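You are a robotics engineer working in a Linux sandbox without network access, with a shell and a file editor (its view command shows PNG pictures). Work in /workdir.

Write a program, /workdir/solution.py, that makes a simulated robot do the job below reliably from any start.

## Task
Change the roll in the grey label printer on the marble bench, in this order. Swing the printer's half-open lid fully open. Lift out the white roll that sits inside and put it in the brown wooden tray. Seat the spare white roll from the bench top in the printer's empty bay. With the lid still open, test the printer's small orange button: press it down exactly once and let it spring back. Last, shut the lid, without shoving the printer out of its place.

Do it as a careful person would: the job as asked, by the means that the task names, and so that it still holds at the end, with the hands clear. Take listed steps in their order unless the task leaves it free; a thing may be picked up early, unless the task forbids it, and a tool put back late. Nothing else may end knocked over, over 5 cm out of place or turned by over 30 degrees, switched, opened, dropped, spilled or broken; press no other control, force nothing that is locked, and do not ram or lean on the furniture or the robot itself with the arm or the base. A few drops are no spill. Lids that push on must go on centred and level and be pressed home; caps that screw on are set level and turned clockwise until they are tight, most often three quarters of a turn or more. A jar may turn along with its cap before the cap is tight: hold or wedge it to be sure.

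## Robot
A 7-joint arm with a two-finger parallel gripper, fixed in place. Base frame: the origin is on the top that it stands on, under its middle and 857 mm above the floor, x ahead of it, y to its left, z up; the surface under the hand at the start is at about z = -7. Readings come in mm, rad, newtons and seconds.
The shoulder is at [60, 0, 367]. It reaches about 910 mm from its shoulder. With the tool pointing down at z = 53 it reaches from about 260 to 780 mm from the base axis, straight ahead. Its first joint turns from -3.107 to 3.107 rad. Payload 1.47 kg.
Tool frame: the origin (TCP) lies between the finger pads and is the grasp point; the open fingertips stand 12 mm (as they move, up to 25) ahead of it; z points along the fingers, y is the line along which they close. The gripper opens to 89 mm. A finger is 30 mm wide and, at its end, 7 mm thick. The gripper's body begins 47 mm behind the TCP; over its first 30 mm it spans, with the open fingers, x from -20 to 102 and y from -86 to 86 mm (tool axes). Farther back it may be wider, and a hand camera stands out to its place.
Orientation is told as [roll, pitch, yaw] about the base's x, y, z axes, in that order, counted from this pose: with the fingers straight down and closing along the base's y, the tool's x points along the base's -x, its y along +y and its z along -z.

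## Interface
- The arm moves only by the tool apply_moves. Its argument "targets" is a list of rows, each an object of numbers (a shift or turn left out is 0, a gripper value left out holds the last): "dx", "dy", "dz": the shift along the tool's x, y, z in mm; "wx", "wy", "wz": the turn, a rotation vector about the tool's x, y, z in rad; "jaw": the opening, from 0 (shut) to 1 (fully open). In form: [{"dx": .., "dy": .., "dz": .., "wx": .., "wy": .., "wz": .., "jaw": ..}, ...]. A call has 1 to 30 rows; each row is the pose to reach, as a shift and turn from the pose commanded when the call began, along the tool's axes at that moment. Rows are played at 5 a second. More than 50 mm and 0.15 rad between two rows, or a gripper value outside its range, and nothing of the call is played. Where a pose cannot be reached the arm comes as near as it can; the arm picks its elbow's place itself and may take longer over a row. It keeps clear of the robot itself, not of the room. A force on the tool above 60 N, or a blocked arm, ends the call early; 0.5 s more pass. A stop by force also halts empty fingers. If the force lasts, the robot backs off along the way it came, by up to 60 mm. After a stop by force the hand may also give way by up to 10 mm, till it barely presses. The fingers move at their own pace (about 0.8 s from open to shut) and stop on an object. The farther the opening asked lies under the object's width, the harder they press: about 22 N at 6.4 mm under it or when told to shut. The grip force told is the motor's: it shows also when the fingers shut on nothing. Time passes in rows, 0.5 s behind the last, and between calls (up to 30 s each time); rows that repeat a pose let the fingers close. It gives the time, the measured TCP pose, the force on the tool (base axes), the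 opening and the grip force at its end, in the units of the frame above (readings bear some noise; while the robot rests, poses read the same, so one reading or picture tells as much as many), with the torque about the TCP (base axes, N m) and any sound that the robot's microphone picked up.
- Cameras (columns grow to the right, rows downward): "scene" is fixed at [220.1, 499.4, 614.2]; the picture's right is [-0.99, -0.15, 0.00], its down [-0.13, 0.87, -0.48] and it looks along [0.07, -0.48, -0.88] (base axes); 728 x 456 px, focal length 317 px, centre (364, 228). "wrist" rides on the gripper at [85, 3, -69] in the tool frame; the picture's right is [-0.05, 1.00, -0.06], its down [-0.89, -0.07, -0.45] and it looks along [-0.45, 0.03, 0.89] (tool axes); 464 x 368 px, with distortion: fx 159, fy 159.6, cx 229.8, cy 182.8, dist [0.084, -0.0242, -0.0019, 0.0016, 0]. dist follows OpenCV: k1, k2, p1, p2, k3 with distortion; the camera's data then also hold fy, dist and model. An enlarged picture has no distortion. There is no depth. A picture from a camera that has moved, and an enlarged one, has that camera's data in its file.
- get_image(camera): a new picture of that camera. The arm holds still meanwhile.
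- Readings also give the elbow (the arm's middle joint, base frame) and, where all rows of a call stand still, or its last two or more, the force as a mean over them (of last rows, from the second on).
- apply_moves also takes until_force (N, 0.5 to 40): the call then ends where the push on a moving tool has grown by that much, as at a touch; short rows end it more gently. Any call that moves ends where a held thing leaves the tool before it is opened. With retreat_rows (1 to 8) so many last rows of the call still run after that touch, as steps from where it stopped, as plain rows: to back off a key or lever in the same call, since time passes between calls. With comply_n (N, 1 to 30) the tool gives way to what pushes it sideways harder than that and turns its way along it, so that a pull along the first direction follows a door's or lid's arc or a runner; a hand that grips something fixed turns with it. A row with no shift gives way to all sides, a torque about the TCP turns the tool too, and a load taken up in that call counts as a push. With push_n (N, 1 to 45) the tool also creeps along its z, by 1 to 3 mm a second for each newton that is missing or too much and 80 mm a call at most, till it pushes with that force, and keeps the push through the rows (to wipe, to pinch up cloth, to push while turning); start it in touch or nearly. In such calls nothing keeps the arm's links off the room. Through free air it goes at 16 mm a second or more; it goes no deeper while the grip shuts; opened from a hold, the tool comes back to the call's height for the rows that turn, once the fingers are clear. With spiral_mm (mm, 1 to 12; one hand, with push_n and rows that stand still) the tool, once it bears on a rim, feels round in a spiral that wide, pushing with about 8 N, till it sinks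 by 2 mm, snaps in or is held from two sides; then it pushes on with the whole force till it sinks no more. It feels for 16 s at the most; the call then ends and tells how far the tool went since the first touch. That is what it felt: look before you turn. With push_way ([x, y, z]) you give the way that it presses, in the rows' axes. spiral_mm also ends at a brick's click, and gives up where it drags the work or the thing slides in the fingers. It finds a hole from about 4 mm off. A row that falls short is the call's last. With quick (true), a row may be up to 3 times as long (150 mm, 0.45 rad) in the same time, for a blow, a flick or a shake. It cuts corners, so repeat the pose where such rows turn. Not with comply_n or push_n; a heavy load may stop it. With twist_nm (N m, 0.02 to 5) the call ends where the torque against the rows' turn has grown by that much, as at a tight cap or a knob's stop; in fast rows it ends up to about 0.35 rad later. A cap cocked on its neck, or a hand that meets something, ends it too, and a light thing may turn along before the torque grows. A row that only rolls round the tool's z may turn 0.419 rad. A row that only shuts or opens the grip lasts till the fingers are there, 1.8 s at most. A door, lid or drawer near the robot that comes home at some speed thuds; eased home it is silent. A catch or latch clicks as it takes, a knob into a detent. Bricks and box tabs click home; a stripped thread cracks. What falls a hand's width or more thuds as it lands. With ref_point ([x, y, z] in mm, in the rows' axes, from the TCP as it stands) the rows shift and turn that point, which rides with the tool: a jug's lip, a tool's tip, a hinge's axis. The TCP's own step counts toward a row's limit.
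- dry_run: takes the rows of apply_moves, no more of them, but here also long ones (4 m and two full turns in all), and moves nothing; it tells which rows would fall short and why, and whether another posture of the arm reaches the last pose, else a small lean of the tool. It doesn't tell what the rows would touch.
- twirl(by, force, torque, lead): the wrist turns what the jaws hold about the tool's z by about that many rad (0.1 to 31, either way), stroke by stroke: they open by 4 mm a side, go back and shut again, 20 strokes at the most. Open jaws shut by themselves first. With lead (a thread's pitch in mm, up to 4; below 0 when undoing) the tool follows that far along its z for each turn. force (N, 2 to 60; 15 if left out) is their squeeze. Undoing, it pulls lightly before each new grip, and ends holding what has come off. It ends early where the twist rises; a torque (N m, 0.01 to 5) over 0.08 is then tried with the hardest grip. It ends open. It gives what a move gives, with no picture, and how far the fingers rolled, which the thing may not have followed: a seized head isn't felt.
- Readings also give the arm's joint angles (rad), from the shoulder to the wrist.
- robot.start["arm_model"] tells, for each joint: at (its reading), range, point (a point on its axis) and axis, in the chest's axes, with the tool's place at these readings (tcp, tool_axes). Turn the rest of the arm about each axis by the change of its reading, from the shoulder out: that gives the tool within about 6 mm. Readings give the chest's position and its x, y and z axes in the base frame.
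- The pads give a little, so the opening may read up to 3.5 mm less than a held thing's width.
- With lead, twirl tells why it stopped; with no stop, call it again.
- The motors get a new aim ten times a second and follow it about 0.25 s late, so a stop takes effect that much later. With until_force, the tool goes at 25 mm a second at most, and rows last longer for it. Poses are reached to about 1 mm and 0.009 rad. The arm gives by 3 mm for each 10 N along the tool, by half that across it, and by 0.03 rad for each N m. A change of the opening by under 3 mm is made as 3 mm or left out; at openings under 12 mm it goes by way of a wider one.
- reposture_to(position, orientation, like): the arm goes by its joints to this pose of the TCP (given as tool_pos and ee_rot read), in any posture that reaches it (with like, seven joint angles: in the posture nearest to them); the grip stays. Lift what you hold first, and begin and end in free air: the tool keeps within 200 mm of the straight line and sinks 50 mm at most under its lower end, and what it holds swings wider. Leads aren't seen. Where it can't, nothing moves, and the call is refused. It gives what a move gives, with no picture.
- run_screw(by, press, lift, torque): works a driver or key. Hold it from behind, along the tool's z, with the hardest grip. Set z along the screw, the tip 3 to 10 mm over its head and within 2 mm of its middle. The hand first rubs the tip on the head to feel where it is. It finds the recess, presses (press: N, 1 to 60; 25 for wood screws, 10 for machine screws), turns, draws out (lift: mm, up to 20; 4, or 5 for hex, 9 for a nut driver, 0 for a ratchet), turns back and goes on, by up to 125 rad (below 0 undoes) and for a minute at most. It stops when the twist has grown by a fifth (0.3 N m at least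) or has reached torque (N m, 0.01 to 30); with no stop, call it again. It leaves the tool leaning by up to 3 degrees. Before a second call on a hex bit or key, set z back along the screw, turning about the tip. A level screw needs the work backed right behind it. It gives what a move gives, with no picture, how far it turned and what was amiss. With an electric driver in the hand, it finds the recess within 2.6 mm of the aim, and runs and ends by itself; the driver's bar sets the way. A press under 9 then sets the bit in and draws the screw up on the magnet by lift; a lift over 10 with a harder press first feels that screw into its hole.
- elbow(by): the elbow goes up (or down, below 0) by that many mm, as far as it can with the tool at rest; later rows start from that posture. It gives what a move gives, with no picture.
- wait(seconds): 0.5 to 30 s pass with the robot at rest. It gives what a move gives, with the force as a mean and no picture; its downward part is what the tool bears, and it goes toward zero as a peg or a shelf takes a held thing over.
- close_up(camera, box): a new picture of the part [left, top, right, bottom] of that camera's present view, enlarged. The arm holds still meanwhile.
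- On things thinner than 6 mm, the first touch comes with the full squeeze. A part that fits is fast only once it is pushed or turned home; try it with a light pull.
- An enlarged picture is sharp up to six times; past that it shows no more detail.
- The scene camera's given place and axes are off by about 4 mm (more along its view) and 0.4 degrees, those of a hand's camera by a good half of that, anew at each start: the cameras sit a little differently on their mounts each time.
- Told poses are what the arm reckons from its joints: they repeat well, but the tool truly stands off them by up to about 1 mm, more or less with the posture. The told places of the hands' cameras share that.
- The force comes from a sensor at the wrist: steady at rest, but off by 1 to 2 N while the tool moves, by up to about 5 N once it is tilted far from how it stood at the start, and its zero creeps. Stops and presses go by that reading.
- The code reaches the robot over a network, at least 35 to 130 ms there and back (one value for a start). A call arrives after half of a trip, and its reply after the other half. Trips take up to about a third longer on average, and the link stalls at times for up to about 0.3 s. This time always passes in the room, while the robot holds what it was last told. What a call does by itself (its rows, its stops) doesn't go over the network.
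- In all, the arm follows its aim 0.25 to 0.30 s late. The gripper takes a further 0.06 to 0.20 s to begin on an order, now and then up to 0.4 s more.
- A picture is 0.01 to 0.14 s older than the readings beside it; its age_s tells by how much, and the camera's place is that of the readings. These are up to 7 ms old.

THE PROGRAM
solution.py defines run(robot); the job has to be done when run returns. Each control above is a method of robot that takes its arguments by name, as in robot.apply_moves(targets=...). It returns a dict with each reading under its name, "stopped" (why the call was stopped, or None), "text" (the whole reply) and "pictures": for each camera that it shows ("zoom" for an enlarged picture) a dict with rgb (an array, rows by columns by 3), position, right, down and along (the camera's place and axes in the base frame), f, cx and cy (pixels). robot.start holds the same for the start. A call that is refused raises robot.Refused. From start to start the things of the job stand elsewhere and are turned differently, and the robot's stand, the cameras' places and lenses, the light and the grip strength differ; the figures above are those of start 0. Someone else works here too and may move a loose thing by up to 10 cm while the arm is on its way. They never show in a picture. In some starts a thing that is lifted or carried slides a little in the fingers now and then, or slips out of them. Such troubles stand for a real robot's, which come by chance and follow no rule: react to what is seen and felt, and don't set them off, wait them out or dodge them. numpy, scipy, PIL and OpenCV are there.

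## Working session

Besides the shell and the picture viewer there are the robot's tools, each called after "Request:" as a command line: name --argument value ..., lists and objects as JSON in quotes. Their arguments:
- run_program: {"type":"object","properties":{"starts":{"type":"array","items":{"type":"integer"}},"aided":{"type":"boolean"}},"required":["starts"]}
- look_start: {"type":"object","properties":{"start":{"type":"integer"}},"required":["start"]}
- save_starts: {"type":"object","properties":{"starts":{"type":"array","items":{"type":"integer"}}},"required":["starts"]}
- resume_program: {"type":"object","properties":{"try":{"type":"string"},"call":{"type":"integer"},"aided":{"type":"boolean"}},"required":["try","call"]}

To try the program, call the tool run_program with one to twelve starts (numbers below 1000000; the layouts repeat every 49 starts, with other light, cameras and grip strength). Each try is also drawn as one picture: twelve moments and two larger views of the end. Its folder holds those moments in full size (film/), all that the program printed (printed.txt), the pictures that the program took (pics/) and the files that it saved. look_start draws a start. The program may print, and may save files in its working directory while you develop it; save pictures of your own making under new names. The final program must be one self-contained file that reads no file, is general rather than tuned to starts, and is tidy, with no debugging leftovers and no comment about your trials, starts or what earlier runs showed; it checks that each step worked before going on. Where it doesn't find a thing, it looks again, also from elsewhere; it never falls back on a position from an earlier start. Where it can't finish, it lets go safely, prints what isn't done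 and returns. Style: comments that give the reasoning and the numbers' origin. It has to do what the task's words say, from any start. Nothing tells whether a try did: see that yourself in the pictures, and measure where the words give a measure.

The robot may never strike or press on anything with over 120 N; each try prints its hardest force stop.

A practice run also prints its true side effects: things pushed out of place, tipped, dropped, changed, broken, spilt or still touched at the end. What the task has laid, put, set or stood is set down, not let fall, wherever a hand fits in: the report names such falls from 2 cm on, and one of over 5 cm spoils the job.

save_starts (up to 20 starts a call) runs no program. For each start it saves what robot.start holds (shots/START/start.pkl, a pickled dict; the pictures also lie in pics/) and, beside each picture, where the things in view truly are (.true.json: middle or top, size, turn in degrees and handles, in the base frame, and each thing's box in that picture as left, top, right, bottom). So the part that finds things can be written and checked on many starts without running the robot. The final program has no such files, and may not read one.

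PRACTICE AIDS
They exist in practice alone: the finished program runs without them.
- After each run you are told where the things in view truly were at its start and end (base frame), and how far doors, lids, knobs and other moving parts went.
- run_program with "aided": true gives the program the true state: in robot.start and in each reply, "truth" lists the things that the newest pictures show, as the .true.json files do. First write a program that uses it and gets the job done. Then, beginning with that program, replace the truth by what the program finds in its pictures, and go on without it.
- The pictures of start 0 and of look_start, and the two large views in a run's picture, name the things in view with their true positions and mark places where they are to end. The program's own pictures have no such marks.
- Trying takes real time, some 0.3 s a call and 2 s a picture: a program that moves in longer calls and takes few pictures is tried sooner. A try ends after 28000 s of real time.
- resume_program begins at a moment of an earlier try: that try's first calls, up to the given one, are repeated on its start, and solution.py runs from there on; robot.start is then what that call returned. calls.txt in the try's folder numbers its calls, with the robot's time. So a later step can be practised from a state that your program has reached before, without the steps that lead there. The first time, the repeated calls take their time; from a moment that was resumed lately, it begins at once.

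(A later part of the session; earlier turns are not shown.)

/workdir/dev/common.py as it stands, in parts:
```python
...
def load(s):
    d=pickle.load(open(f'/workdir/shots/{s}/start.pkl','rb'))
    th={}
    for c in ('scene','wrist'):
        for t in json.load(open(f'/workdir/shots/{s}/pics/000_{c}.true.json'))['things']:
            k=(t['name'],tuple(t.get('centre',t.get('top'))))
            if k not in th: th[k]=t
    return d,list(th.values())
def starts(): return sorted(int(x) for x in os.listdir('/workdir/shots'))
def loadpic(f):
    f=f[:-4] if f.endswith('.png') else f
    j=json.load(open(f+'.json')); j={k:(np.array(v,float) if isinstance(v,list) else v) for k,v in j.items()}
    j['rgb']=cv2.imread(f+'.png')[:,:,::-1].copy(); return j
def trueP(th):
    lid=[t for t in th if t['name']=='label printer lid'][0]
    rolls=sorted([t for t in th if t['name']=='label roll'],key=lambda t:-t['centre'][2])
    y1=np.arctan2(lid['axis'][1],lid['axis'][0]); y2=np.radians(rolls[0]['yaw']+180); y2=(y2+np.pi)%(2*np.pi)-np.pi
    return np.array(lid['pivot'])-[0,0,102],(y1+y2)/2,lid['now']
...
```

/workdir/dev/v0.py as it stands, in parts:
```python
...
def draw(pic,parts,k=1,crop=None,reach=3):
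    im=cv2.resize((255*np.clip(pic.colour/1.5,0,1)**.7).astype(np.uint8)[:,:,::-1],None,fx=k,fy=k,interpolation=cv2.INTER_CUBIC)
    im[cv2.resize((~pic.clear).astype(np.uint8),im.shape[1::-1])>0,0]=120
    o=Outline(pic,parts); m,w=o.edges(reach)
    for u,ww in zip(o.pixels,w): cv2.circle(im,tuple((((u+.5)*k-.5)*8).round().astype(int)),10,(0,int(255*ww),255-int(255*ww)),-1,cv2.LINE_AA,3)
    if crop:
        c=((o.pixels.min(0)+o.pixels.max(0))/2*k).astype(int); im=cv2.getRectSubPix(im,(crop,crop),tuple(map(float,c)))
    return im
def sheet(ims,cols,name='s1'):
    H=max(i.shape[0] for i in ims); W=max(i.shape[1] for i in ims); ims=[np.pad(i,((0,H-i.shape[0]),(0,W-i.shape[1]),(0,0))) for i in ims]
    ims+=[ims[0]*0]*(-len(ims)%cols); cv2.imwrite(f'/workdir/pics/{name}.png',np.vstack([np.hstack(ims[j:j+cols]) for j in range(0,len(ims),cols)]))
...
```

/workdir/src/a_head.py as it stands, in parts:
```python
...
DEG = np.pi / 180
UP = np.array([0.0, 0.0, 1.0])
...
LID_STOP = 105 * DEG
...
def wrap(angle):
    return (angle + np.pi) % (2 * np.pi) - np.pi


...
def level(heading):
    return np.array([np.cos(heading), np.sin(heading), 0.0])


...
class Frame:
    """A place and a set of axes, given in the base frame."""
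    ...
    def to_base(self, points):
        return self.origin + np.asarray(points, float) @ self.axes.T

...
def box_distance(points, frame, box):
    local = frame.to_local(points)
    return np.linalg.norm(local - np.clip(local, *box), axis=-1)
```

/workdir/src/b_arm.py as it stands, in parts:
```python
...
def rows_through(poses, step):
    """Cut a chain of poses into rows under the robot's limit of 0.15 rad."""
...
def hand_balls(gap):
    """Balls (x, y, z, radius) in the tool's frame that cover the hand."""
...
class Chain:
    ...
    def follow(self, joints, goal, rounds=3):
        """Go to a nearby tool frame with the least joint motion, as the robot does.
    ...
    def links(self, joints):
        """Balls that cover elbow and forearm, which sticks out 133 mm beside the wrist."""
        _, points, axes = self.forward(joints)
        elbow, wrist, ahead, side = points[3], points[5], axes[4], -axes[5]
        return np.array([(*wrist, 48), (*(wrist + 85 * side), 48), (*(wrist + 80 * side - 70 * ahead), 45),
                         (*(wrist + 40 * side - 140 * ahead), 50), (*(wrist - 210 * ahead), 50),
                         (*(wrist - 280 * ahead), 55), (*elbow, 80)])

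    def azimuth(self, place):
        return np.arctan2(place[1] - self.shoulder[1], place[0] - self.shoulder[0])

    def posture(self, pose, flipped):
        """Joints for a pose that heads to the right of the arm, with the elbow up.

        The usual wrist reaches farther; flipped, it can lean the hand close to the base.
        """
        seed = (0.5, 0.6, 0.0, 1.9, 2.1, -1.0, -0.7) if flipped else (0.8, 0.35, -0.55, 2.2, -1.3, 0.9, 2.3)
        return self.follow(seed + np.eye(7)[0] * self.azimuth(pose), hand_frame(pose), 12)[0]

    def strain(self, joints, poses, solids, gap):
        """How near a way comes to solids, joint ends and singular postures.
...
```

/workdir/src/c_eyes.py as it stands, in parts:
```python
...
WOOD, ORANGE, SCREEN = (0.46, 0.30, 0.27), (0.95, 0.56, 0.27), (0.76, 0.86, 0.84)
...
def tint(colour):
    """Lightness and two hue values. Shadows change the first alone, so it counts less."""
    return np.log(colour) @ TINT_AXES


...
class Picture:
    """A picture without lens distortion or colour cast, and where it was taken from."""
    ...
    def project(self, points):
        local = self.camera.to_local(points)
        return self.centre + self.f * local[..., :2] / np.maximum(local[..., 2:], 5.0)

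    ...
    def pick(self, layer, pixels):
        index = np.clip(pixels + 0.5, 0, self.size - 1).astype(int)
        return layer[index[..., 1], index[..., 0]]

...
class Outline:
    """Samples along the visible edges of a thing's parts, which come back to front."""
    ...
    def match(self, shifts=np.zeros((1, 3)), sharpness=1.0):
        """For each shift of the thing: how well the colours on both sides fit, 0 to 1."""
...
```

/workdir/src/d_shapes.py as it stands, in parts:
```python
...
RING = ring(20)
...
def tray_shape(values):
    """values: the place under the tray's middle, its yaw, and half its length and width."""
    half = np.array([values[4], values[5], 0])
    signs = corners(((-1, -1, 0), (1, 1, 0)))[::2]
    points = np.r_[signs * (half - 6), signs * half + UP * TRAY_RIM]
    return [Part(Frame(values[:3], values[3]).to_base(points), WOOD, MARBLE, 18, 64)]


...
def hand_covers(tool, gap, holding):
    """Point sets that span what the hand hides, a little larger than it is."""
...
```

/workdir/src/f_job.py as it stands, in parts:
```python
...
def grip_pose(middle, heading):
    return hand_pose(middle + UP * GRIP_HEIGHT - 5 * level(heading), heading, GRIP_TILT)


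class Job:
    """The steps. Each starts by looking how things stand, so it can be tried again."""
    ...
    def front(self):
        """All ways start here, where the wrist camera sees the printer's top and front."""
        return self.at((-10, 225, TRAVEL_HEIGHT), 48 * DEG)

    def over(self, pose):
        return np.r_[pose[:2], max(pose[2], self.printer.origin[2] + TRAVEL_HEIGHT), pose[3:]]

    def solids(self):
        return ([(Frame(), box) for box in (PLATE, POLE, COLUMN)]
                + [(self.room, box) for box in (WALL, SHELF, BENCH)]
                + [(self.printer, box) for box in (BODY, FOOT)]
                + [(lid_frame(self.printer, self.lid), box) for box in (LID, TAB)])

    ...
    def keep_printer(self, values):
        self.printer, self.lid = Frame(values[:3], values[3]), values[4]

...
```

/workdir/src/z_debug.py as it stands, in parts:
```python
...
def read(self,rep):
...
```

```bash
cd /workdir && cut -c1-190 runs/009_start32/log.txt; cut -c1-190 runs/009_start19/log.txt; ls runs/009_start32/pics/*.png | tail -9 | xargs -n1 basename | xargs
```

```text
  0.0    tr roll [ 484. -316.   48.] 0; tray [760.  68.   0.] None; roll [ 240. -140.   20.] 0; gap 88.7
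  5.5 find printer scene [ 483.2 -367.9   -8.2    6.4    0.9] m 0.91 err [-5.5  3.6 -4.2  0.4  0.5 52.6] 8s
 11.9    posture False [-0.9  0.   0.6  2.  -0.   1.1  1.3] [ 0.5  0.1 -0.5  2.5 -1.2  0.8  2.4] [ 0.5  0.1 -0.5  2.5 -1.2  0.8  2.4]
 17.7 find printer wrist [ 490.2 -368.9    0.1    6.4    0.9] m 0.88 err [ 1.4  2.   4.1  0.4 -0.1 52.6] 3s
 17.7 STEP open_lid [0. 0. 0.]
 26.9    nudge [1.2 0.8 0. ] [  1.    8.1 207. ] 101.9 [-0.0]
 28.9    nudge [1.1 0.2 0.3] [  1.3   6.1 206.1] 103.1 [-0.0]
 30.8    nudge [ 0.9  0.8 -0.1] [  1.4   5.3 206.2] 103.5 [-0.0]
 32.7    nudge [ 1.1  0.6 -0.2] [  1.7   3.3 206. ] 104.5 [-0.0]
 39.3 find printer wrist [ 490.1 -368.9   -0.4    6.4    1.8] m 0.87 err [  1.3   1.9   3.6   0.4  -1.2 104.5] 4s
 39.3 STEP remove_roll 
 46.5 find standing_roll wrist [ 483.4 -314.1   48.3] m 0.93 err [0.4 0.9 1.3] 3s
 49.6    feel False [-0.6 -0.   0.3] [ 0.9 -0.1  0.1] 104.5
 51.2    tr roll held [-14.   0.  32.]; tray [760.  68.   0.] None; roll [ 240. -140.   20.] 0; gap 59.9
 54.7    tr roll held [-14.   0.  34.]; tray [760.  68.   0.] None; roll [ 240. -140.   20.] 0; gap 59.9
 55.5    tr roll held [-14.  -0.  32.]; tray [760.  68.   0.] None; roll [ 240. -140.   20.] 0; gap 59.9
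 56.6    tr roll held [-14.   0.  32.]; tray [760.  68.   0.] None; roll [ 240. -140.   20.] 0; gap 59.9
 58.8 find tray scene [747.3  77.   -0.4   2.2 123.1  79.9] m 0.98 err [array([-12.7,   8. ])] 6s
 60.4    tr roll held [-14.  -0.  34.]; tray [760.  68.   0.] None; roll [ 240. -140.   20.] 0; gap 59.9
 61.3    tr roll held [-14.   0.  32.]; tray [760.  68.   0.] None; roll [ 240. -140.   20.] 0; gap 59.9
 64.9    tr roll held [-14.   2.  32.]; tray [760.  68.   0.] None; roll [ 240. -140.   20.] 0; gap 59.9
 67.3 find tray wrist [771.4  55.7  -0.4   2.2 140.7  79.5] m 0.52 err [array([ 11.4, -13.3])] 4s
 71.8    tr roll held [-14.   0.  32.]; tray [760.  68.   0.] None; roll [ 240. -140.   20.] 0; gap 59.9
 79.4 find tray wrist None m 0.01 err  3s
 88.2    tr roll held [-14.   2.  34.]; tray [760.  68.   0.] None; roll [ 240. -140.   20.] 0; gap 59.9
 91.1    tr roll held [-14.   0.  34.]; tray [760.  68.   0.] None; roll [ 240. -140.   20.] 0; gap 59.9
  0.0    tr roll [604. 156.  44.] 0; tray [488. 560.  -0.] None; roll [188. 204.  16.] 0; gap 88.8
  5.3 find printer scene [640.5 120.2  -5.8   0.8   0.7] m 0.89 err [-1.5  4.8  2.2  0.3  0.4 42.3] 8s
 15.9    posture False [ 2.8 -0.7 -1.8  1.6 -0.7  1.4 -2.1] [ 1.3  0.4 -0.5  2.2 -0.9  0.9  2.3] [ 1.3  0.4 -0.5  2.2 -0.9  0.9  2.3]
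 21.8 find printer wrist [645.4 119.2  -7.7   0.8   0.7] m 0.92 err [ 1.2  0.5  0.3  0.   0.2 42.3] 3s
 21.8 STEP open_lid [0. 0. 0.]
 32.4    nudge [-0.4  0.8  0.1] [  1.2   6.5 202.7] 102.7 [-0.0]
 34.3    nudge [-0.7  0.   0. ] [  0.9   4.1 202.7] 104.0 [-0.0]
 36.3    nudge [0.  0.7 0.1] [  0.9   3.  201.9] 104.7 [-0.0]
 38.3    nudge [-0.9  0.9 -0.1] [  1.1   2.4 201.8] 105.0 [-0.0]
 45.0 find printer wrist [645.2 119.5  -7.4   0.8   1.8] m 0.86 err [  1.3   0.9   0.6  -0.1  -0.8 105. ] 3s
 45.0 STEP remove_roll 
 51.7 find standing_roll wrist [603.8 156.9  41.4] m 0.97 err [-0.2  0.9 -1.6] 2s
 55.6    feel False [-0.1  0.5  0.1] [-1.2 -1.3  2.5] 105.0
 58.1    tr roll held [-10.  -0.  30.]; tray [488. 560.  -0.] None; roll [188. 204.  16.] 0; gap 59.9
 60.0    tr roll held [-10.   0.  28.]; tray [488. 560.  -0.] None; roll [188. 204.  16.] 0; gap 59.9
 66.7 find tray scene [479.4 557.7  -7.4   0.7 139.1  84.4] m 0.88 err [array([-7.6, -0.3])] 6s
 67.9    tr roll held [-10.  -0.  30.]; tray [488. 560.  -0.] None; roll [188. 204.  16.] 0; gap 59.9
 68.8    tr roll held [-10.   0.  30.]; tray [488. 560.  -0.] None; roll [188. 204.  16.] 0; gap 59.9
 73.5    tr roll held [-10.  -0.  30.]; tray [488. 560.  -0.] None; roll [188. 204.  16.] 0; gap 59.9
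 74.7    tr roll held [-10.  -0.  28.]; tray [488. 560.  -0.] None; roll [188. 204.  16.] 0; gap 59.9
 76.2 find tray wrist [487.7 560.1  -7.4   0.7 134.9  81.6] m 0.65 err [array([0.7, 2.1])] 4s
 77.2    tr roll held [-10.   0.  30.]; tray [488. 560.  -0.] None; roll [188. 204.  16.] 0; gap 59.9
 79.8    tr roll held [-12.   0.  30.]; tray [488. 560.  -0.] None; roll [188. 204.  16.] 0; gap 59.9
 79.8    feel True [-0.4  0.7  6.9] [-0.4 -0.3  0.4] 105.0
 81.0    tr roll [488. 560.  24.] 0; tray [488. 560.  -0.] None; roll [188. 204.  16.] 0; gap 84.0
 85.4 find standing_roll wrist [488.4 561.5  21.9] m 0.96 err [-0.6  0.5 -1.1] 3s
 85.4 STEP seat_spare 
 93.3 find standing_roll scene [186.9 203.8  17.4] m 0.96 err [-2.1 -1.2  0.4] 4s
 97.6    tr roll [488. 560.  24.] 0; roll [188. 204.  16.] 0; gap 88.8
058_zoom.png 066_wrist.png 067_zoom.png 077_wrist.png 080_wrist.png 082_scene.png 085_scene.png 091_wrist.png 093_scene.png
```

```bash
cd /workdir && cat >> dev/v0.py <<'EOF'
def runpics(run):
    d=f'/workdir/runs/{run}'; M=[json.loads(l) for l in open(d+'/meta.jsonl')]; out=[]; marble=None
    for f,m in zip(sorted(glob.glob(d+'/pics/*.png'))[2:],M):
        T=Frame(m['tool'],axes=np.array(m['axes'])); m['T']=T; m['name']=f.split('/')[-1][:-4]
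        p=Picture(loadpic(f),T.axes@np.array(m['off']) if m['cam']=='wrist' else 0,hand_covers(T,m['gap'],m['holding']),marble if 'zoom' in f else None); marble=p.marble
        out.append((p,m))
    return out
EOF
cat > dev/f1.py <<'EOF'
from v0 import *
ims=[]
for run in ('009_start32','009_start19'):
  for p,m in runpics(run):
    if m['tag']=='tray_shape' and m['cam']=='wrist' and m['holding']:
        t=[x for x in m['truth'] if x['name']=='amenity tray' and 'top' in x][0]
        v=np.r_[np.array(t['top'])-6*UP,t['yaw']*DEG,np.array(t['size'][:2])/2+12]; ims.append(draw(p,tray_shape(v))); print(m['name'],Outline(p,tray_shape(v)).match(sharpness=3),p.marble,np.median(p.pick(p.tint,p.project(v[:3]+60*RING)),0),tint(WOOD))
sheet(ims[:3]+ims[-2:],3)
EOF
cd dev; python3 f1.py
```

```text
066_wrist [0.7] [148.   123.06 109.16] [-0.96  0.44  0.44] [-1.1   1.07  0.64]
067_zoom [0.61] [148.   123.06 109.16] [-0.94  0.3   0.3 ] [-1.1   1.07  0.64]
077_wrist [0.6] [141.38 117.52 104.12] [-0.83 -0.11  0.1 ] [-1.1   1.07  0.64]
080_wrist [0.58] [148.48 123.44 109.43] [-0.81 -0.1   0.06] [-1.1   1.07  0.64]
091_wrist [0.37] [162.21 138.96 126.38] [-1.5   0.02  0.09] [-1.1   1.07  0.64]
069_wrist [0.66] [164.39 151.79 118.03] [-0.92  0.38  0.45] [-1.1   1.07  0.64]
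070_zoom [0.68] [164.39 151.79 118.03] [-0.96  0.46  0.31] [-1.1   1.07  0.64]
```

View /workdir/pics/s1.png

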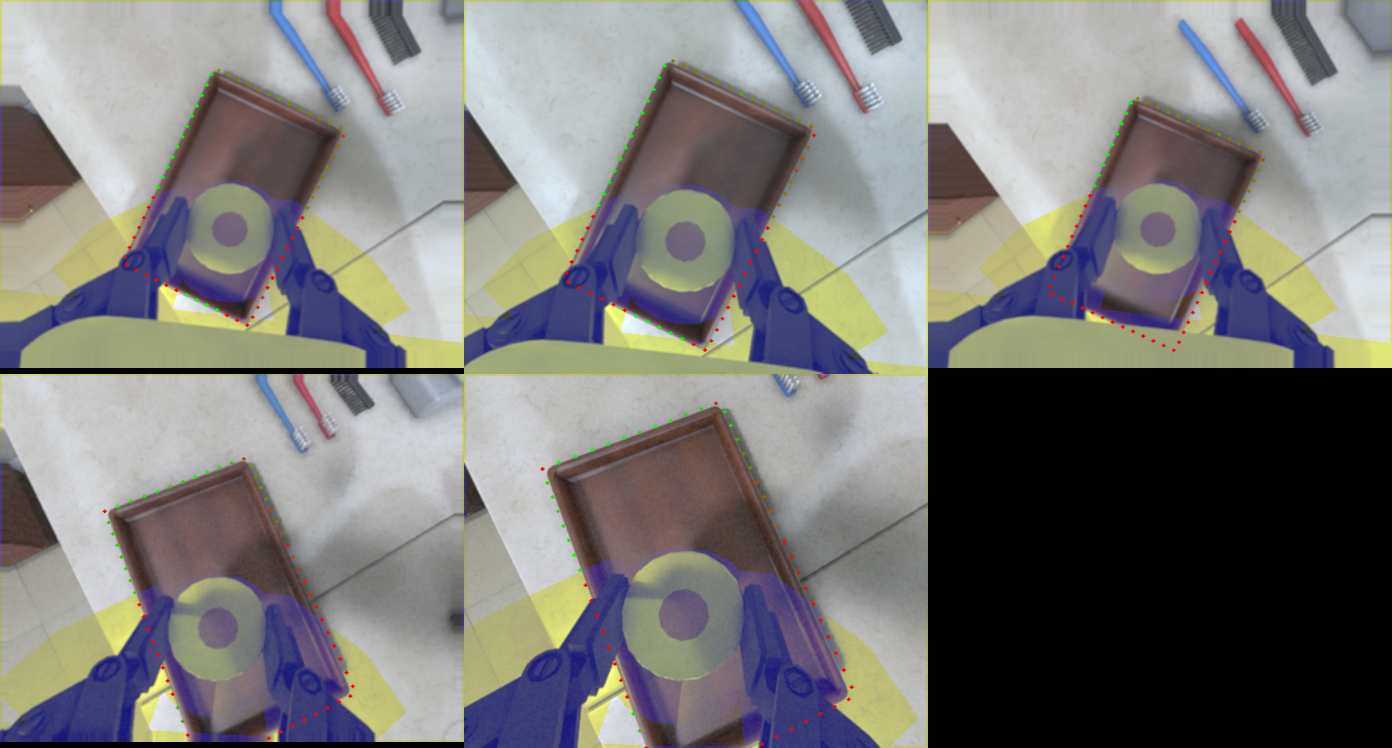

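```bash
cd /workdir && cat > dev/q1.py <<'EOF'
from v0 import *
for f in ('e_look','f_job'): exec(compile(open(f'/workdir/src/{f}.py').read(),f,'exec'))
class R: pass
def mk(s):
    d,th=load(s); o,yaw,lid=trueP(th); r=R(); r.start=d; j=Job(r); j.keep_printer(np.r_[o,yaw,LID_STOP]); j.room=j.printer
    sp=[np.array(t['centre']) for t in th if t['name']=='label roll' and t['centre'][2]<35][0]
    t=[t for t in th if t['name']=='amenity tray' and 'top' in t][0]
    return j,sp,np.r_[np.array(t['top'])-6*UP,t['yaw']*DEG,np.array(t['size'][:2])/2+12]
def least(ch,joints,poses,solids,gap):
    hand, L = hand_balls(gap), np.full(4, np.inf); who=[0,0]
    for frame in map(hand_frame, rows_through(poses, 35.0)):
        joints, freedom = ch.follow(joints, frame); room=[]
        for k,balls in enumerate((ch.links(joints), np.c_[frame.to_base(hand[:, :3]), hand[:, 3]])):
            M=np.array([box_distance(balls[:, :3], *solid) - balls[:, 3] for solid in solids]); room.append(M.min())
            if M.min()<L[2+k]: who[k]=tuple(map(int,np.unravel_index(M.argmin(),M.shape)))
        L = np.minimum(L, [freedom, np.minimum(joints - ch.low, ch.high - joints).min(), *room])
    return L,who,joints
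if __name__=='__main__':
  for s in starts():
    j,sp,tr=mk(s); ch=j.arm.chain; F=j.front(); az=ch.azimuth(sp)
    C=[(round(ch.strain(ch.posture(F,fl),[F,j.over(g),g],j.solids(),84)+1.5*fl+abs(o-60)/300,2),fl,o) for fl in (0,1) for o in range(-20,141,20) for g in [grip_pose(sp,az-o*DEG)]]
    b=min(C); a=ch.azimuth(tr)
    T=min((round(ch.strain(ch.posture(F,0),[F,j.over(g),g],j.solids(),84)+p/200,2),p,o) for p in (0,28) for o in (0,20,40,60) for g in [grip_pose(tr[:3]+31*UP-p*level(a),a-o*DEG)])
    if b[0]>.7 or T[0]>.5: print(s,*b,'tray',*T)
    if not np.isfinite(b[0]):
        for o in (80,100,120): g=grip_pose(sp,az-o*DEG); print('   ',o,*least(ch,ch.posture(F,1),[F,j.over(g),g],j.solids(),84))
    for ease in (0,.25,.5):
        gate=j.printer.to_base((60,230,350)); p=j.arm.pose; sw=wrap(ch.azimuth(gate)-ch.azimuth(p))+ease*np.sign(j.arm.joints[6])
        L,who,q=least(ch,j.arm.joints,[p,np.r_[gate,p[3]+sw,0]],j.solids(),89)
        if L[1]<.3 or L[0]<.2: print('      gate',s,ease,L,q)
EOF
cd dev; python3 q1.py
```

```text
2 1.08 0 120 tray 0.0 0 60
6 1.34 0 120 tray 0.0 0 40
      gate 6 0 [ 0.13  0.43 17.33 23.65] [-1.65 -0.46  2.04  1.67  0.42  1.28  2.46]
      gate 6 0.25 [ 0.    0.55 16.38 23.65] [-1.71 -0.41  2.13  1.67  0.36  1.26  2.25]
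      gate 6 0.5 [ 0.    0.44 15.47 23.65] [-0.36  0.52  1.2   1.66 -0.5   1.31  2.57]
      gate 7 0.25 [  0.18   0.47  49.75 114.8 ] [ 2.56 -0.39 -1.89  1.78 -0.39  1.26 -2.52]
      gate 7 0.5 [  0.     0.48  50.14 116.28] [ 2.58 -0.36 -1.92  1.78 -0.36  1.25 -2.29]
9 0.9 0 120 tray 0.06 0 20
10 inf 0 -20 tray 0.0 0 20
    80 [  0.23   0.59  16.06 -17.  ] [(1, 1), (0, 3)] [ 1.59  0.67  0.19  2.51  1.99 -0.66  0.13]
    100 [  0.32   0.53  78.75 -17.  ] [(1, 1), (0, 3)] [ 1.46  0.73  0.18  2.29  2.31 -0.75 -0.02]
    120 [  0.34   0.39 111.41  -8.01] [(1, 6), (0, 2)] [ 1.33  0.79  0.16  2.12  2.54 -0.83 -0.07]
      gate 10 0 [  0.14   0.36  49.23 115.46] [ 2.65 -0.4  -1.93  1.75 -0.39  1.27 -2.63]
      gate 10 0.25 [  0.     0.38  49.59 116.91] [ 2.67 -0.37 -1.96  1.75 -0.36  1.26 -2.4 ]
      gate 10 0.5 [  0.     0.37  49.95 118.4 ] [ 1.58  0.4  -1.21  1.75  0.39  1.27 -2.68]
      gate 11 0 [  0.29   0.19 115.07 170.98] [ 1.3   0.21 -0.85  1.82  0.17  1.19 -2.87]
      gate 13 0 [  0.29   0.17  86.09 144.25] [ 1.27  0.42 -0.72  1.55  0.28  1.28 -2.89]
      gate 14 0.5 [  0.19   0.35  73.56 135.8 ] [ 2.71 -0.57 -2.01  1.56 -0.53  1.34 -2.18]
15 1.4 0 120 tray 0.0 0 40
      gate 15 0 [ 0.32  0.03 26.36 28.48] [-0.1   0.27  0.65  1.72 -0.17  1.21  3.03]
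      gate 15 0.25 [ 0.32  0.25 26.73 27.54] [-0.08  0.26  0.63  1.72 -0.16  1.21  2.77]
      gate 15 0.5 [ 0.32  0.27 27.1  26.63] [-0.05  0.26  0.6   1.72 -0.16  1.2   2.52]
16 3.16 0 140 tray 0.0 0 20
      gate 18 0 [ 0.3   0.27 21.24 29.26] [-0.12  0.23  0.73  1.76 -0.16  1.22  2.78]
19 inf 0 -20 tray 0.0 0 40
    80 [  0.21   0.58  13.13 -17.  ] [(1, 1), (0, 3)] [ 1.64  0.68  0.14  2.55  1.98 -0.62  0.2 ]
    100 [  0.31   0.52  70.35 -17.  ] [(1, 1), (0, 3)] [ 1.49  0.74  0.14  2.32  2.32 -0.7   0.01]
    120 [  0.32   0.37 109.96 -17.  ] [(1, 6), (0, 3)] [ 1.35  0.79  0.13  2.15  2.56 -0.79 -0.06]
      gate 19 0 [  0.3    0.29 -22.53  40.79] [ 2.76 -0.74 -1.75  1.59 -0.73  1.44 -2.59]
      gate 19 0.25 [  0.29   0.28 -22.21  42.12] [ 2.77 -0.7  -1.79  1.59 -0.69  1.41 -2.37]
      gate 19 0.5 [  0.28   0.27 -21.88  43.5 ] [ 2.79 -0.66 -1.84  1.6  -0.64  1.39 -2.14]
      gate 20 0.5 [  0.17   0.43  51.08 116.24] [ 2.62 -0.44 -1.93  1.73 -0.43  1.28 -2.21]
      gate 23 0 [  0.27   0.13 100.75 158.98] [ 1.37  0.29 -0.87  1.75  0.24  1.21 -2.92]
      gate 26 0 [  0.3    0.23  67.84 118.91] [ 1.29  0.35 -0.68  1.61  0.23  1.26 -2.82]
27 inf 0 -20 tray 0.0 0 60
    80 [  0.29   0.61 151.4  -15.53] [(6, 0), (6, 10)] [ 0.58  0.86 -0.09  1.93  2.35 -0.7  -0.57]
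    100 [  0.32   0.44 113.31 -17.  ] [(6, 0), (6, 10)] [ 0.46  0.98 -0.06  1.67  2.58 -0.9  -0.58]
    120 [ 0.3   0.29 86.85 -8.16] [(6, 0), (6, 12)] [ 0.36  1.09 -0.06  1.43  2.76 -1.08 -0.51]
      gate 28 0 [ 0.27 -0.29 11.77 43.77] [ 1.39  0.15 -0.9   1.88  0.13  1.17 -3.35]
      gate 28 0.25 [ 0.29 -0.03 12.18 45.02] [ 1.33  0.14 -0.83  1.88  0.11  1.17 -3.08]
      gate 28 0.5 [ 0.3   0.23 12.59 46.31] [ 1.28  0.13 -0.77  1.88  0.1   1.17 -2.83]
30 0.03 0 60 tray 0.56 28 0
32 0.95 0 100 tray 0.0 0 40
      gate 33 0 [  0.2   -0.07  83.23 141.55] [ 1.37  0.4  -1.05  1.71  0.36  1.25 -3.13]
      gate 33 0.25 [  0.22   0.19  83.56 142.98] [ 1.35  0.38 -1.01  1.71  0.34  1.24 -2.86]
34 1.8 1 100 tray 0.22 28 20
      gate 37 0 [ 0.29  0.13 23.   44.15] [-0.18  0.38  0.74  1.6  -0.26  1.27  2.92]
```

```bash
cd /workdir && ls && cat build.sh && wc -l src/*.py && cat src/a_head.py src/b_arm.py
```

```text
build.sh
dev
pics
runs
shots
solution.py
src
start0
#!/bin/bash
cd /workdir/src; python3 - "$@" <<'PY'
import sys
fs=['a_head','b_arm','c_eyes','d_shapes','e_look','f_job']+(['z_debug'] if len(sys.argv)>1 else [])
open('/workdir/solution.py','w').write('\n\n\n'.join(open(f+'.py').read().strip('\n') for f in fs)+'\n')
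PY
python3 -c "exec(open('/workdir/solution.py').read())"
  130 src/a_head.py
   93 src/aided.py
  190 src/b_arm.py
  181 src/c_eyes.py
   61 src/d_shapes.py
   59 src/e_look.py
  296 src/f_job.py
   60 src/z_debug.py
 1070 total
"""Change the roll in the label printer, test its button and shut its lid.

Units are mm, rad and N. The printer's frame has its origin on the bench under
the middle of the lid's hinge, x along the hinge, y toward the front and z up.
A hand pose is (x, y, z, heading, tilt): the fingers close along a level line
and lean from straight down toward the heading by the tilt, the camera on top.
"""
import collections
import functools
import itertools

import cv2
import numpy as np
from scipy import ndimage
from scipy.spatial.transform import Rotation

DEG = np.pi / 180
UP = np.array([0.0, 0.0, 1.0])

# The printer's shape, measured in close-ups; boxes are (low corner, high corner).
BODY = ((-60, 0, 4), (60, 131, 100))
FOOT = ((-59, 0, 4), (59, 191, 22))
BAY = ((-55, 6, 26), (55, 106, 100))
SEAT = np.array([0.0, 56.0, 26.0])        # middle of the bay's floor
DISPLAY = ((-9.5, 131, 65), (46, 131, 84.5))
BUTTON = np.array([-36.0, 137.0, 75.0])   # middle of its face; it slides along -y
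BUTTON_RADIUS, BUTTON_TRAVEL = 8.5, 3.0
HINGE = np.array([0.0, 0.0, 102.0])
LID = ((-59, 1, 0), (59, 111, 12))        # counted from the hinge, with the lid shut
TAB = ((-15, 109, 2), (15, 124, 8))
LID_STOP = 105 * DEG
ROLL_RADIUS, ROLL_HEIGHT, CORE_RADIUS = 30.0, 50.0, 12.0
TRAY_FLOOR, TRAY_RIM, TRAY_WALL = 6.0, 25.0, 12.0
TRAY_HALF = (128.0, 85.0)                 # a first guess, as trays differ by some percent
BENCH_HEIGHT = -5.0                       # likewise: the robot stands on the bench, give or take

# The printer stands with its back to a wall with sockets, under a loaded shelf
# whose front edge is about over the hinge (printer's frame).
WALL = ((-2000, -600, 0), (2000, -165, 2000))
SHELF = ((-2000, -600, 455), (2000, -12, 2000))
BENCH = ((-2000, -600, -100), (2000, 2000, 0))
# The robot's own plate, camera pole and first link (base frame).
PLATE = ((-160, -125, -20), (142, 202, 95))
POLE = ((-142, 128, 0), (-88, 182, 1500))
COLUMN = ((-65, -65, 0), (65, 65, 330))

FULL_GAP = 89.0
FINGERS_DOWN = np.diag([-1.0, 1.0, -1.0])  # the tool's axes where ee_rot reads zero
# The two edges of the shut fingertips in the tool's frame: 30 wide, 25 ahead.
UPPER_TIP = np.array([15.0, 0.0, 25.0])
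LOWER_TIP = np.array([-15.0, 0.0, 25.0])


class Trouble(Exception):
    """A step did not go as it should."""


# ---------------------------------------------------------------- geometry

def turn(axis, angle):
    """The matrix of a turn about 'x', 'y' or 'z'."""
    return cv2.Rodrigues(np.eye(3)['xyz'.index(axis)] * angle)[0]


def wrap(angle):
    return (angle + np.pi) % (2 * np.pi) - np.pi


def unit(v):
    return v / np.linalg.norm(v, axis=-1, keepdims=True)


def level(heading):
    return np.array([np.cos(heading), np.sin(heading), 0.0])


def corners(box):
    return np.array(list(itertools.product(*zip(*box))), float)


def ring(count):
    """Level unit vectors all round."""
    return np.array([level(a) for a in np.arange(count) * 2 * np.pi / count])


class Frame:
    """A place and a set of axes, given in the base frame."""

    def __init__(self, origin=(0, 0, 0), yaw=0.0, axes=None):
        self.origin = np.array(origin, float)
        self.yaw = yaw
        self.axes = turn('z', yaw) if axes is None else axes

    def to_base(self, points):
        return self.origin + np.asarray(points, float) @ self.axes.T

    def to_local(self, points):
        return (np.asarray(points, float) - self.origin) @ self.axes


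def lid_frame(printer, angle):
    return Frame(printer.to_base(HINGE), axes=printer.axes @ turn('x', angle))


def hand_frame(pose):
    axes = turn('z', pose[3]) @ turn('y', -pose[4]) @ np.diag([1.0, -1.0, -1.0])
    return Frame(pose[:3], axes=axes)


def hand_pose(place, heading, tilt, tool_point=(0, 0, 0)):
    """The pose that brings a point of the tool to a place."""
    pose = np.array([0, 0, 0, heading, tilt], float)
    pose[:3] = place - hand_frame(pose).to_base(tool_point)
    return pose


def finger_length(gap):
    """The fingers swing on 55 mm links, from 12 mm ahead of the TCP when open to 25 when shut."""
    return np.sqrt(55 ** 2 - (gap / 2 - 9) ** 2) - 30


def shifted(pose, shift):
    return pose + np.r_[shift, 0, 0]


def box_distance(points, frame, box):
    local = frame.to_local(points)
    return np.linalg.norm(local - np.clip(local, *box), axis=-1)


# ---------------------------------------------------------------- the arm

def rows_through(poses, step):
    """Cut a chain of poses into rows under the robot's limit of 0.15 rad."""
    rows = []
    for a, b in zip(poses, poses[1:]):
        way = np.r_[(b - a)[:3], wrap((b - a)[3:])]
        count = int(np.ceil(max(np.linalg.norm(way[:3]) / step, np.linalg.norm(way[3:]) / 0.13) - 1e-6))
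        rows += [a + way * (k + 1) / count for k in range(count)]
    return rows or [poses[-1]]


def hand_balls(gap):
    """Balls (x, y, z, radius) in the tool's frame that cover the hand."""
    tip = finger_length(gap)
    side = [(8, gap / 2 + 4, tip - 6, 8), (-8, gap / 2 + 4, tip - 6, 8),      # fingertip
            (0, gap / 2 + 2, tip - 26, 15), (0, gap / 2 + 18, tip - 56, 17),  # finger
            (0, gap / 4 + 50, -62, 16), (0, 30, -70, 26), (0, 16, -115, 40)]  # knuckle, body
    middle = [(88, 0, -72, 28), (55, 0, -105, 20),                            # camera, stalk
              (-32, 0, -92, 22), (-32, 0, -115, 22), (0, 0, -165, 56), (0, 0, -240, 50)]
    return np.array(side + [(x, -y, z, r) for x, y, z, r in side] + middle, float)


class Chain:
    """The arm's kinematics, to foresee where its links go."""

    def __init__(self, start):
        model, chest = start['arm_model'], np.array(start['chest position'])
        self.rest = np.array(model['at'])
        self.low, self.high = np.array(model['range']).T
        self.points = np.array(model['point']) + chest
        self.axes = unit(np.array(model['axis']))
        self.tool = Frame(model['tcp'] + chest, axes=np.array(model['tool_axes']).T)
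        self.shoulder = self.points[1]

    def forward(self, joints):
        """The tool's frame, and a point and the direction of each joint's axis."""
        turns = Rotation.from_rotvec(self.axes * (joints - self.rest)[:, None]).as_matrix()
        rot, shift, points, axes = np.eye(3), np.zeros(3), [], []
        for point, axis, own in zip(self.points, self.axes, turns):
            points.append(rot @ point + shift)
            axes.append(rot @ axis)
            shift = shift + rot @ (point - own @ point)
            rot = rot @ own
        tool = Frame(rot @ self.tool.origin + shift, axes=rot @ self.tool.axes)
        return tool, np.array(points), np.array(axes)

    def follow(self, joints, goal, rounds=3):
        """Go to a nearby tool frame with the least joint motion, as the robot does.

        Gives the joints and their freedom: 0 at a singular posture or a miss.
        """
        lever = 300.0  # mm that count as much as a radian
        for _ in range(rounds):
            tool, points, axes = self.forward(joints)
            miss = np.r_[(goal.origin - tool.origin) / lever,
                         np.cross(tool.axes.T, goal.axes.T).sum(0) / 2]
            slope = np.vstack([np.cross(axes, tool.origin - points).T / lever, axes.T])
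            joints = joints + slope.T @ np.linalg.solve(slope @ slope.T + 1e-3 * np.eye(6), miss)
        return joints, np.linalg.svd(slope)[1][-1] * (lever * np.linalg.norm(miss) < 1.5)

    def links(self, joints):
        """Balls that cover elbow and forearm, which sticks out 133 mm beside the wrist."""
        _, points, axes = self.forward(joints)
        elbow, wrist, ahead, side = points[3], points[5], axes[4], -axes[5]
        return np.array([(*wrist, 48), (*(wrist + 85 * side), 48), (*(wrist + 80 * side - 70 * ahead), 45),
                         (*(wrist + 40 * side - 140 * ahead), 50), (*(wrist - 210 * ahead), 50),
                         (*(wrist - 280 * ahead), 55), (*elbow, 80)])

    def azimuth(self, place):
        return np.arctan2(place[1] - self.shoulder[1], place[0] - self.shoulder[0])

    def posture(self, pose, flipped):
        """Joints for a pose that heads to the right of the arm, with the elbow up.

        The usual wrist reaches farther; flipped, it can lean the hand close to the base.
        """
        seed = (0.5, 0.6, 0.0, 1.9, 2.1, -1.0, -0.7) if flipped else (0.8, 0.35, -0.55, 2.2, -1.3, 0.9, 2.3)
        return self.follow(seed + np.eye(7)[0] * self.azimuth(pose), hand_frame(pose), 12)[0]

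    def strain(self, joints, poses, solids, gap):
        """How near a way comes to solids, joint ends and singular postures.

        Gives that as a cost, infinite where the way can't be gone.
        """
        hand, least = hand_balls(gap), np.full(4, np.inf)
        for frame in map(hand_frame, rows_through(poses, 35.0)):
            joints, freedom = self.follow(joints, frame)
            room = [min((box_distance(balls[:, :3], *solid) - balls[:, 3]).min() for solid in solids)
                    for balls in (self.links(joints), np.c_[frame.to_base(hand[:, :3]), hand[:, 3]])]
            spare = np.minimum(joints - self.low, self.high - joints).min()
            least = np.minimum(least, [freedom, spare, *room])
            if (least < (0.1, 0.1, 12, 3)).any():
                return np.inf
        return np.maximum((0.25, 0.5, 50, 20) / least - 1, 0).sum()


class Arm:
    """Moves the hand to poses in the base frame and keeps the latest readings."""

    def __init__(self, robot):
        self.robot = robot
        self.chain = Chain(robot.start)
        self.clicks, self.gap_asked = 0, FULL_GAP
        self._read(robot.start)
        self._adopt_measured()

    def _read(self, reply):
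        axes = Rotation.from_euler('xyz', reply['ee_rot']).as_matrix() @ FINGERS_DOWN
        self.tool = Frame(reply['tool_pos'], axes=axes)
        self.joints = np.array(reply['joint angles'])
        self.force = np.array(reply.get('mean force', reply['contact_force']))
        self.gap = reply['finger_gap']
        self.clicks += str(reply.get('heard', '')).count('click')

    @property
    def holding(self):
        return self.gap_asked == 0 and ROLL_HEIGHT - 6 < self.gap < 2 * ROLL_RADIUS + 5

    def _adopt_measured(self):
        """After a stop, the robot counts its rows from about where the tool is."""
        axes = self.tool.axes
        self.aim = self.tool
        self.pose = np.r_[self.tool.origin, np.arctan2(axes[0, 1], -axes[1, 1]),
                          np.arctan2(axes[2, 0], -axes[2, 2])]

    def play(self, poses, gap=None, until_force=None):
        """Play poses as rows. Tells whether the touch asked for ended them."""
        options = {'until_force': until_force} if until_force else {}
        self.gap_asked = self.gap_asked if gap is None else gap
        for first in range(0, len(poses), 22):  # 22 rows stay under half a turn
            part, rows = poses[first:first + 22], []
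            for frame in map(hand_frame, part):
                spin = Rotation.from_matrix(self.aim.axes.T @ frame.axes).as_rotvec()
                values = np.r_[self.aim.to_local(frame.origin), spin].tolist()
                rows.append(dict(zip(('dx', 'dy', 'dz', 'wx', 'wy', 'wz'), values)))
                if gap is not None:
                    rows[-1]['jaw'] = gap / FULL_GAP
            reply = self.robot.apply_moves(targets=rows, **options)
            self._read(reply)
            if reply['stopped'] or 'out of reach' in reply['text']:
                self._adopt_measured()
                if until_force and 'as much as was asked' in (reply['stopped'] or ''):
                    return True
                raise Trouble(reply['stopped'] or 'a pose was out of reach')
            self.pose, self.aim = part[-1], hand_frame(part[-1])
        return False

    def move(self, *poses, step=35.0, gap=None):
        """Go through free air; step is the length of a row, a fifth of the speed."""
        self.play(rows_through([self.pose, *poses], step), gap)
        # Unloaded, the tool stands at its aim: that wears off what a stop left over.
        slack = Rotation.from_matrix(self.tool.axes @ self.aim.axes.T).as_rotvec()
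        self.aim = Frame((self.aim.origin + self.tool.origin) / 2,
                         axes=Rotation.from_rotvec(slack / 2).as_matrix() @ self.aim.axes)

    def feel(self, *poses, force, step=4.0):
        """Go slowly until the push on the tool has grown by force; tells if it did."""
        return self.play(rows_through([self.pose, *poses], step), until_force=force)

    def rest(self):
        """Let the arm settle and give the force, which is steady only at rest."""
        self._read(self.robot.wait(seconds=0.5))
        return self.force

    def nudge(self, shift):
        """Make a small step and give the force after it."""
        self.play([shifted(self.pose, shift)])
        return self.rest()

    def set_gap(self, gap):
        self.play([self.pose] * 3, gap)

    def take_posture(self, pose, flipped=False):
        """Go to a pose by the joints, which also undoes the elbow's drift."""
        first, last = self.joints, self.chain.posture(pose, flipped)
        if np.abs(last - first).max() > 0.3:
            # Flipping the wrist swings the tool by 26 cm, more than one call allows.
            stages = (0.33, 0.67, 1.0) if first[5] * last[5] < 0 else (1.0,)
            for joints in (first + (last - first) * stage for stage in stages):
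                tool = self.chain.forward(joints)[0]
                angles = Rotation.from_matrix(tool.axes @ FINGERS_DOWN).as_euler('xyz')
                reply = self.robot.reposture_to(position=tool.origin.tolist(), orientation=angles.tolist(),
                                                like=joints.tolist())
                self._read(reply)
                self._adopt_measured()
                if reply['stopped']:
                    raise Trouble(reply['stopped'])
        self.move(pose)
```

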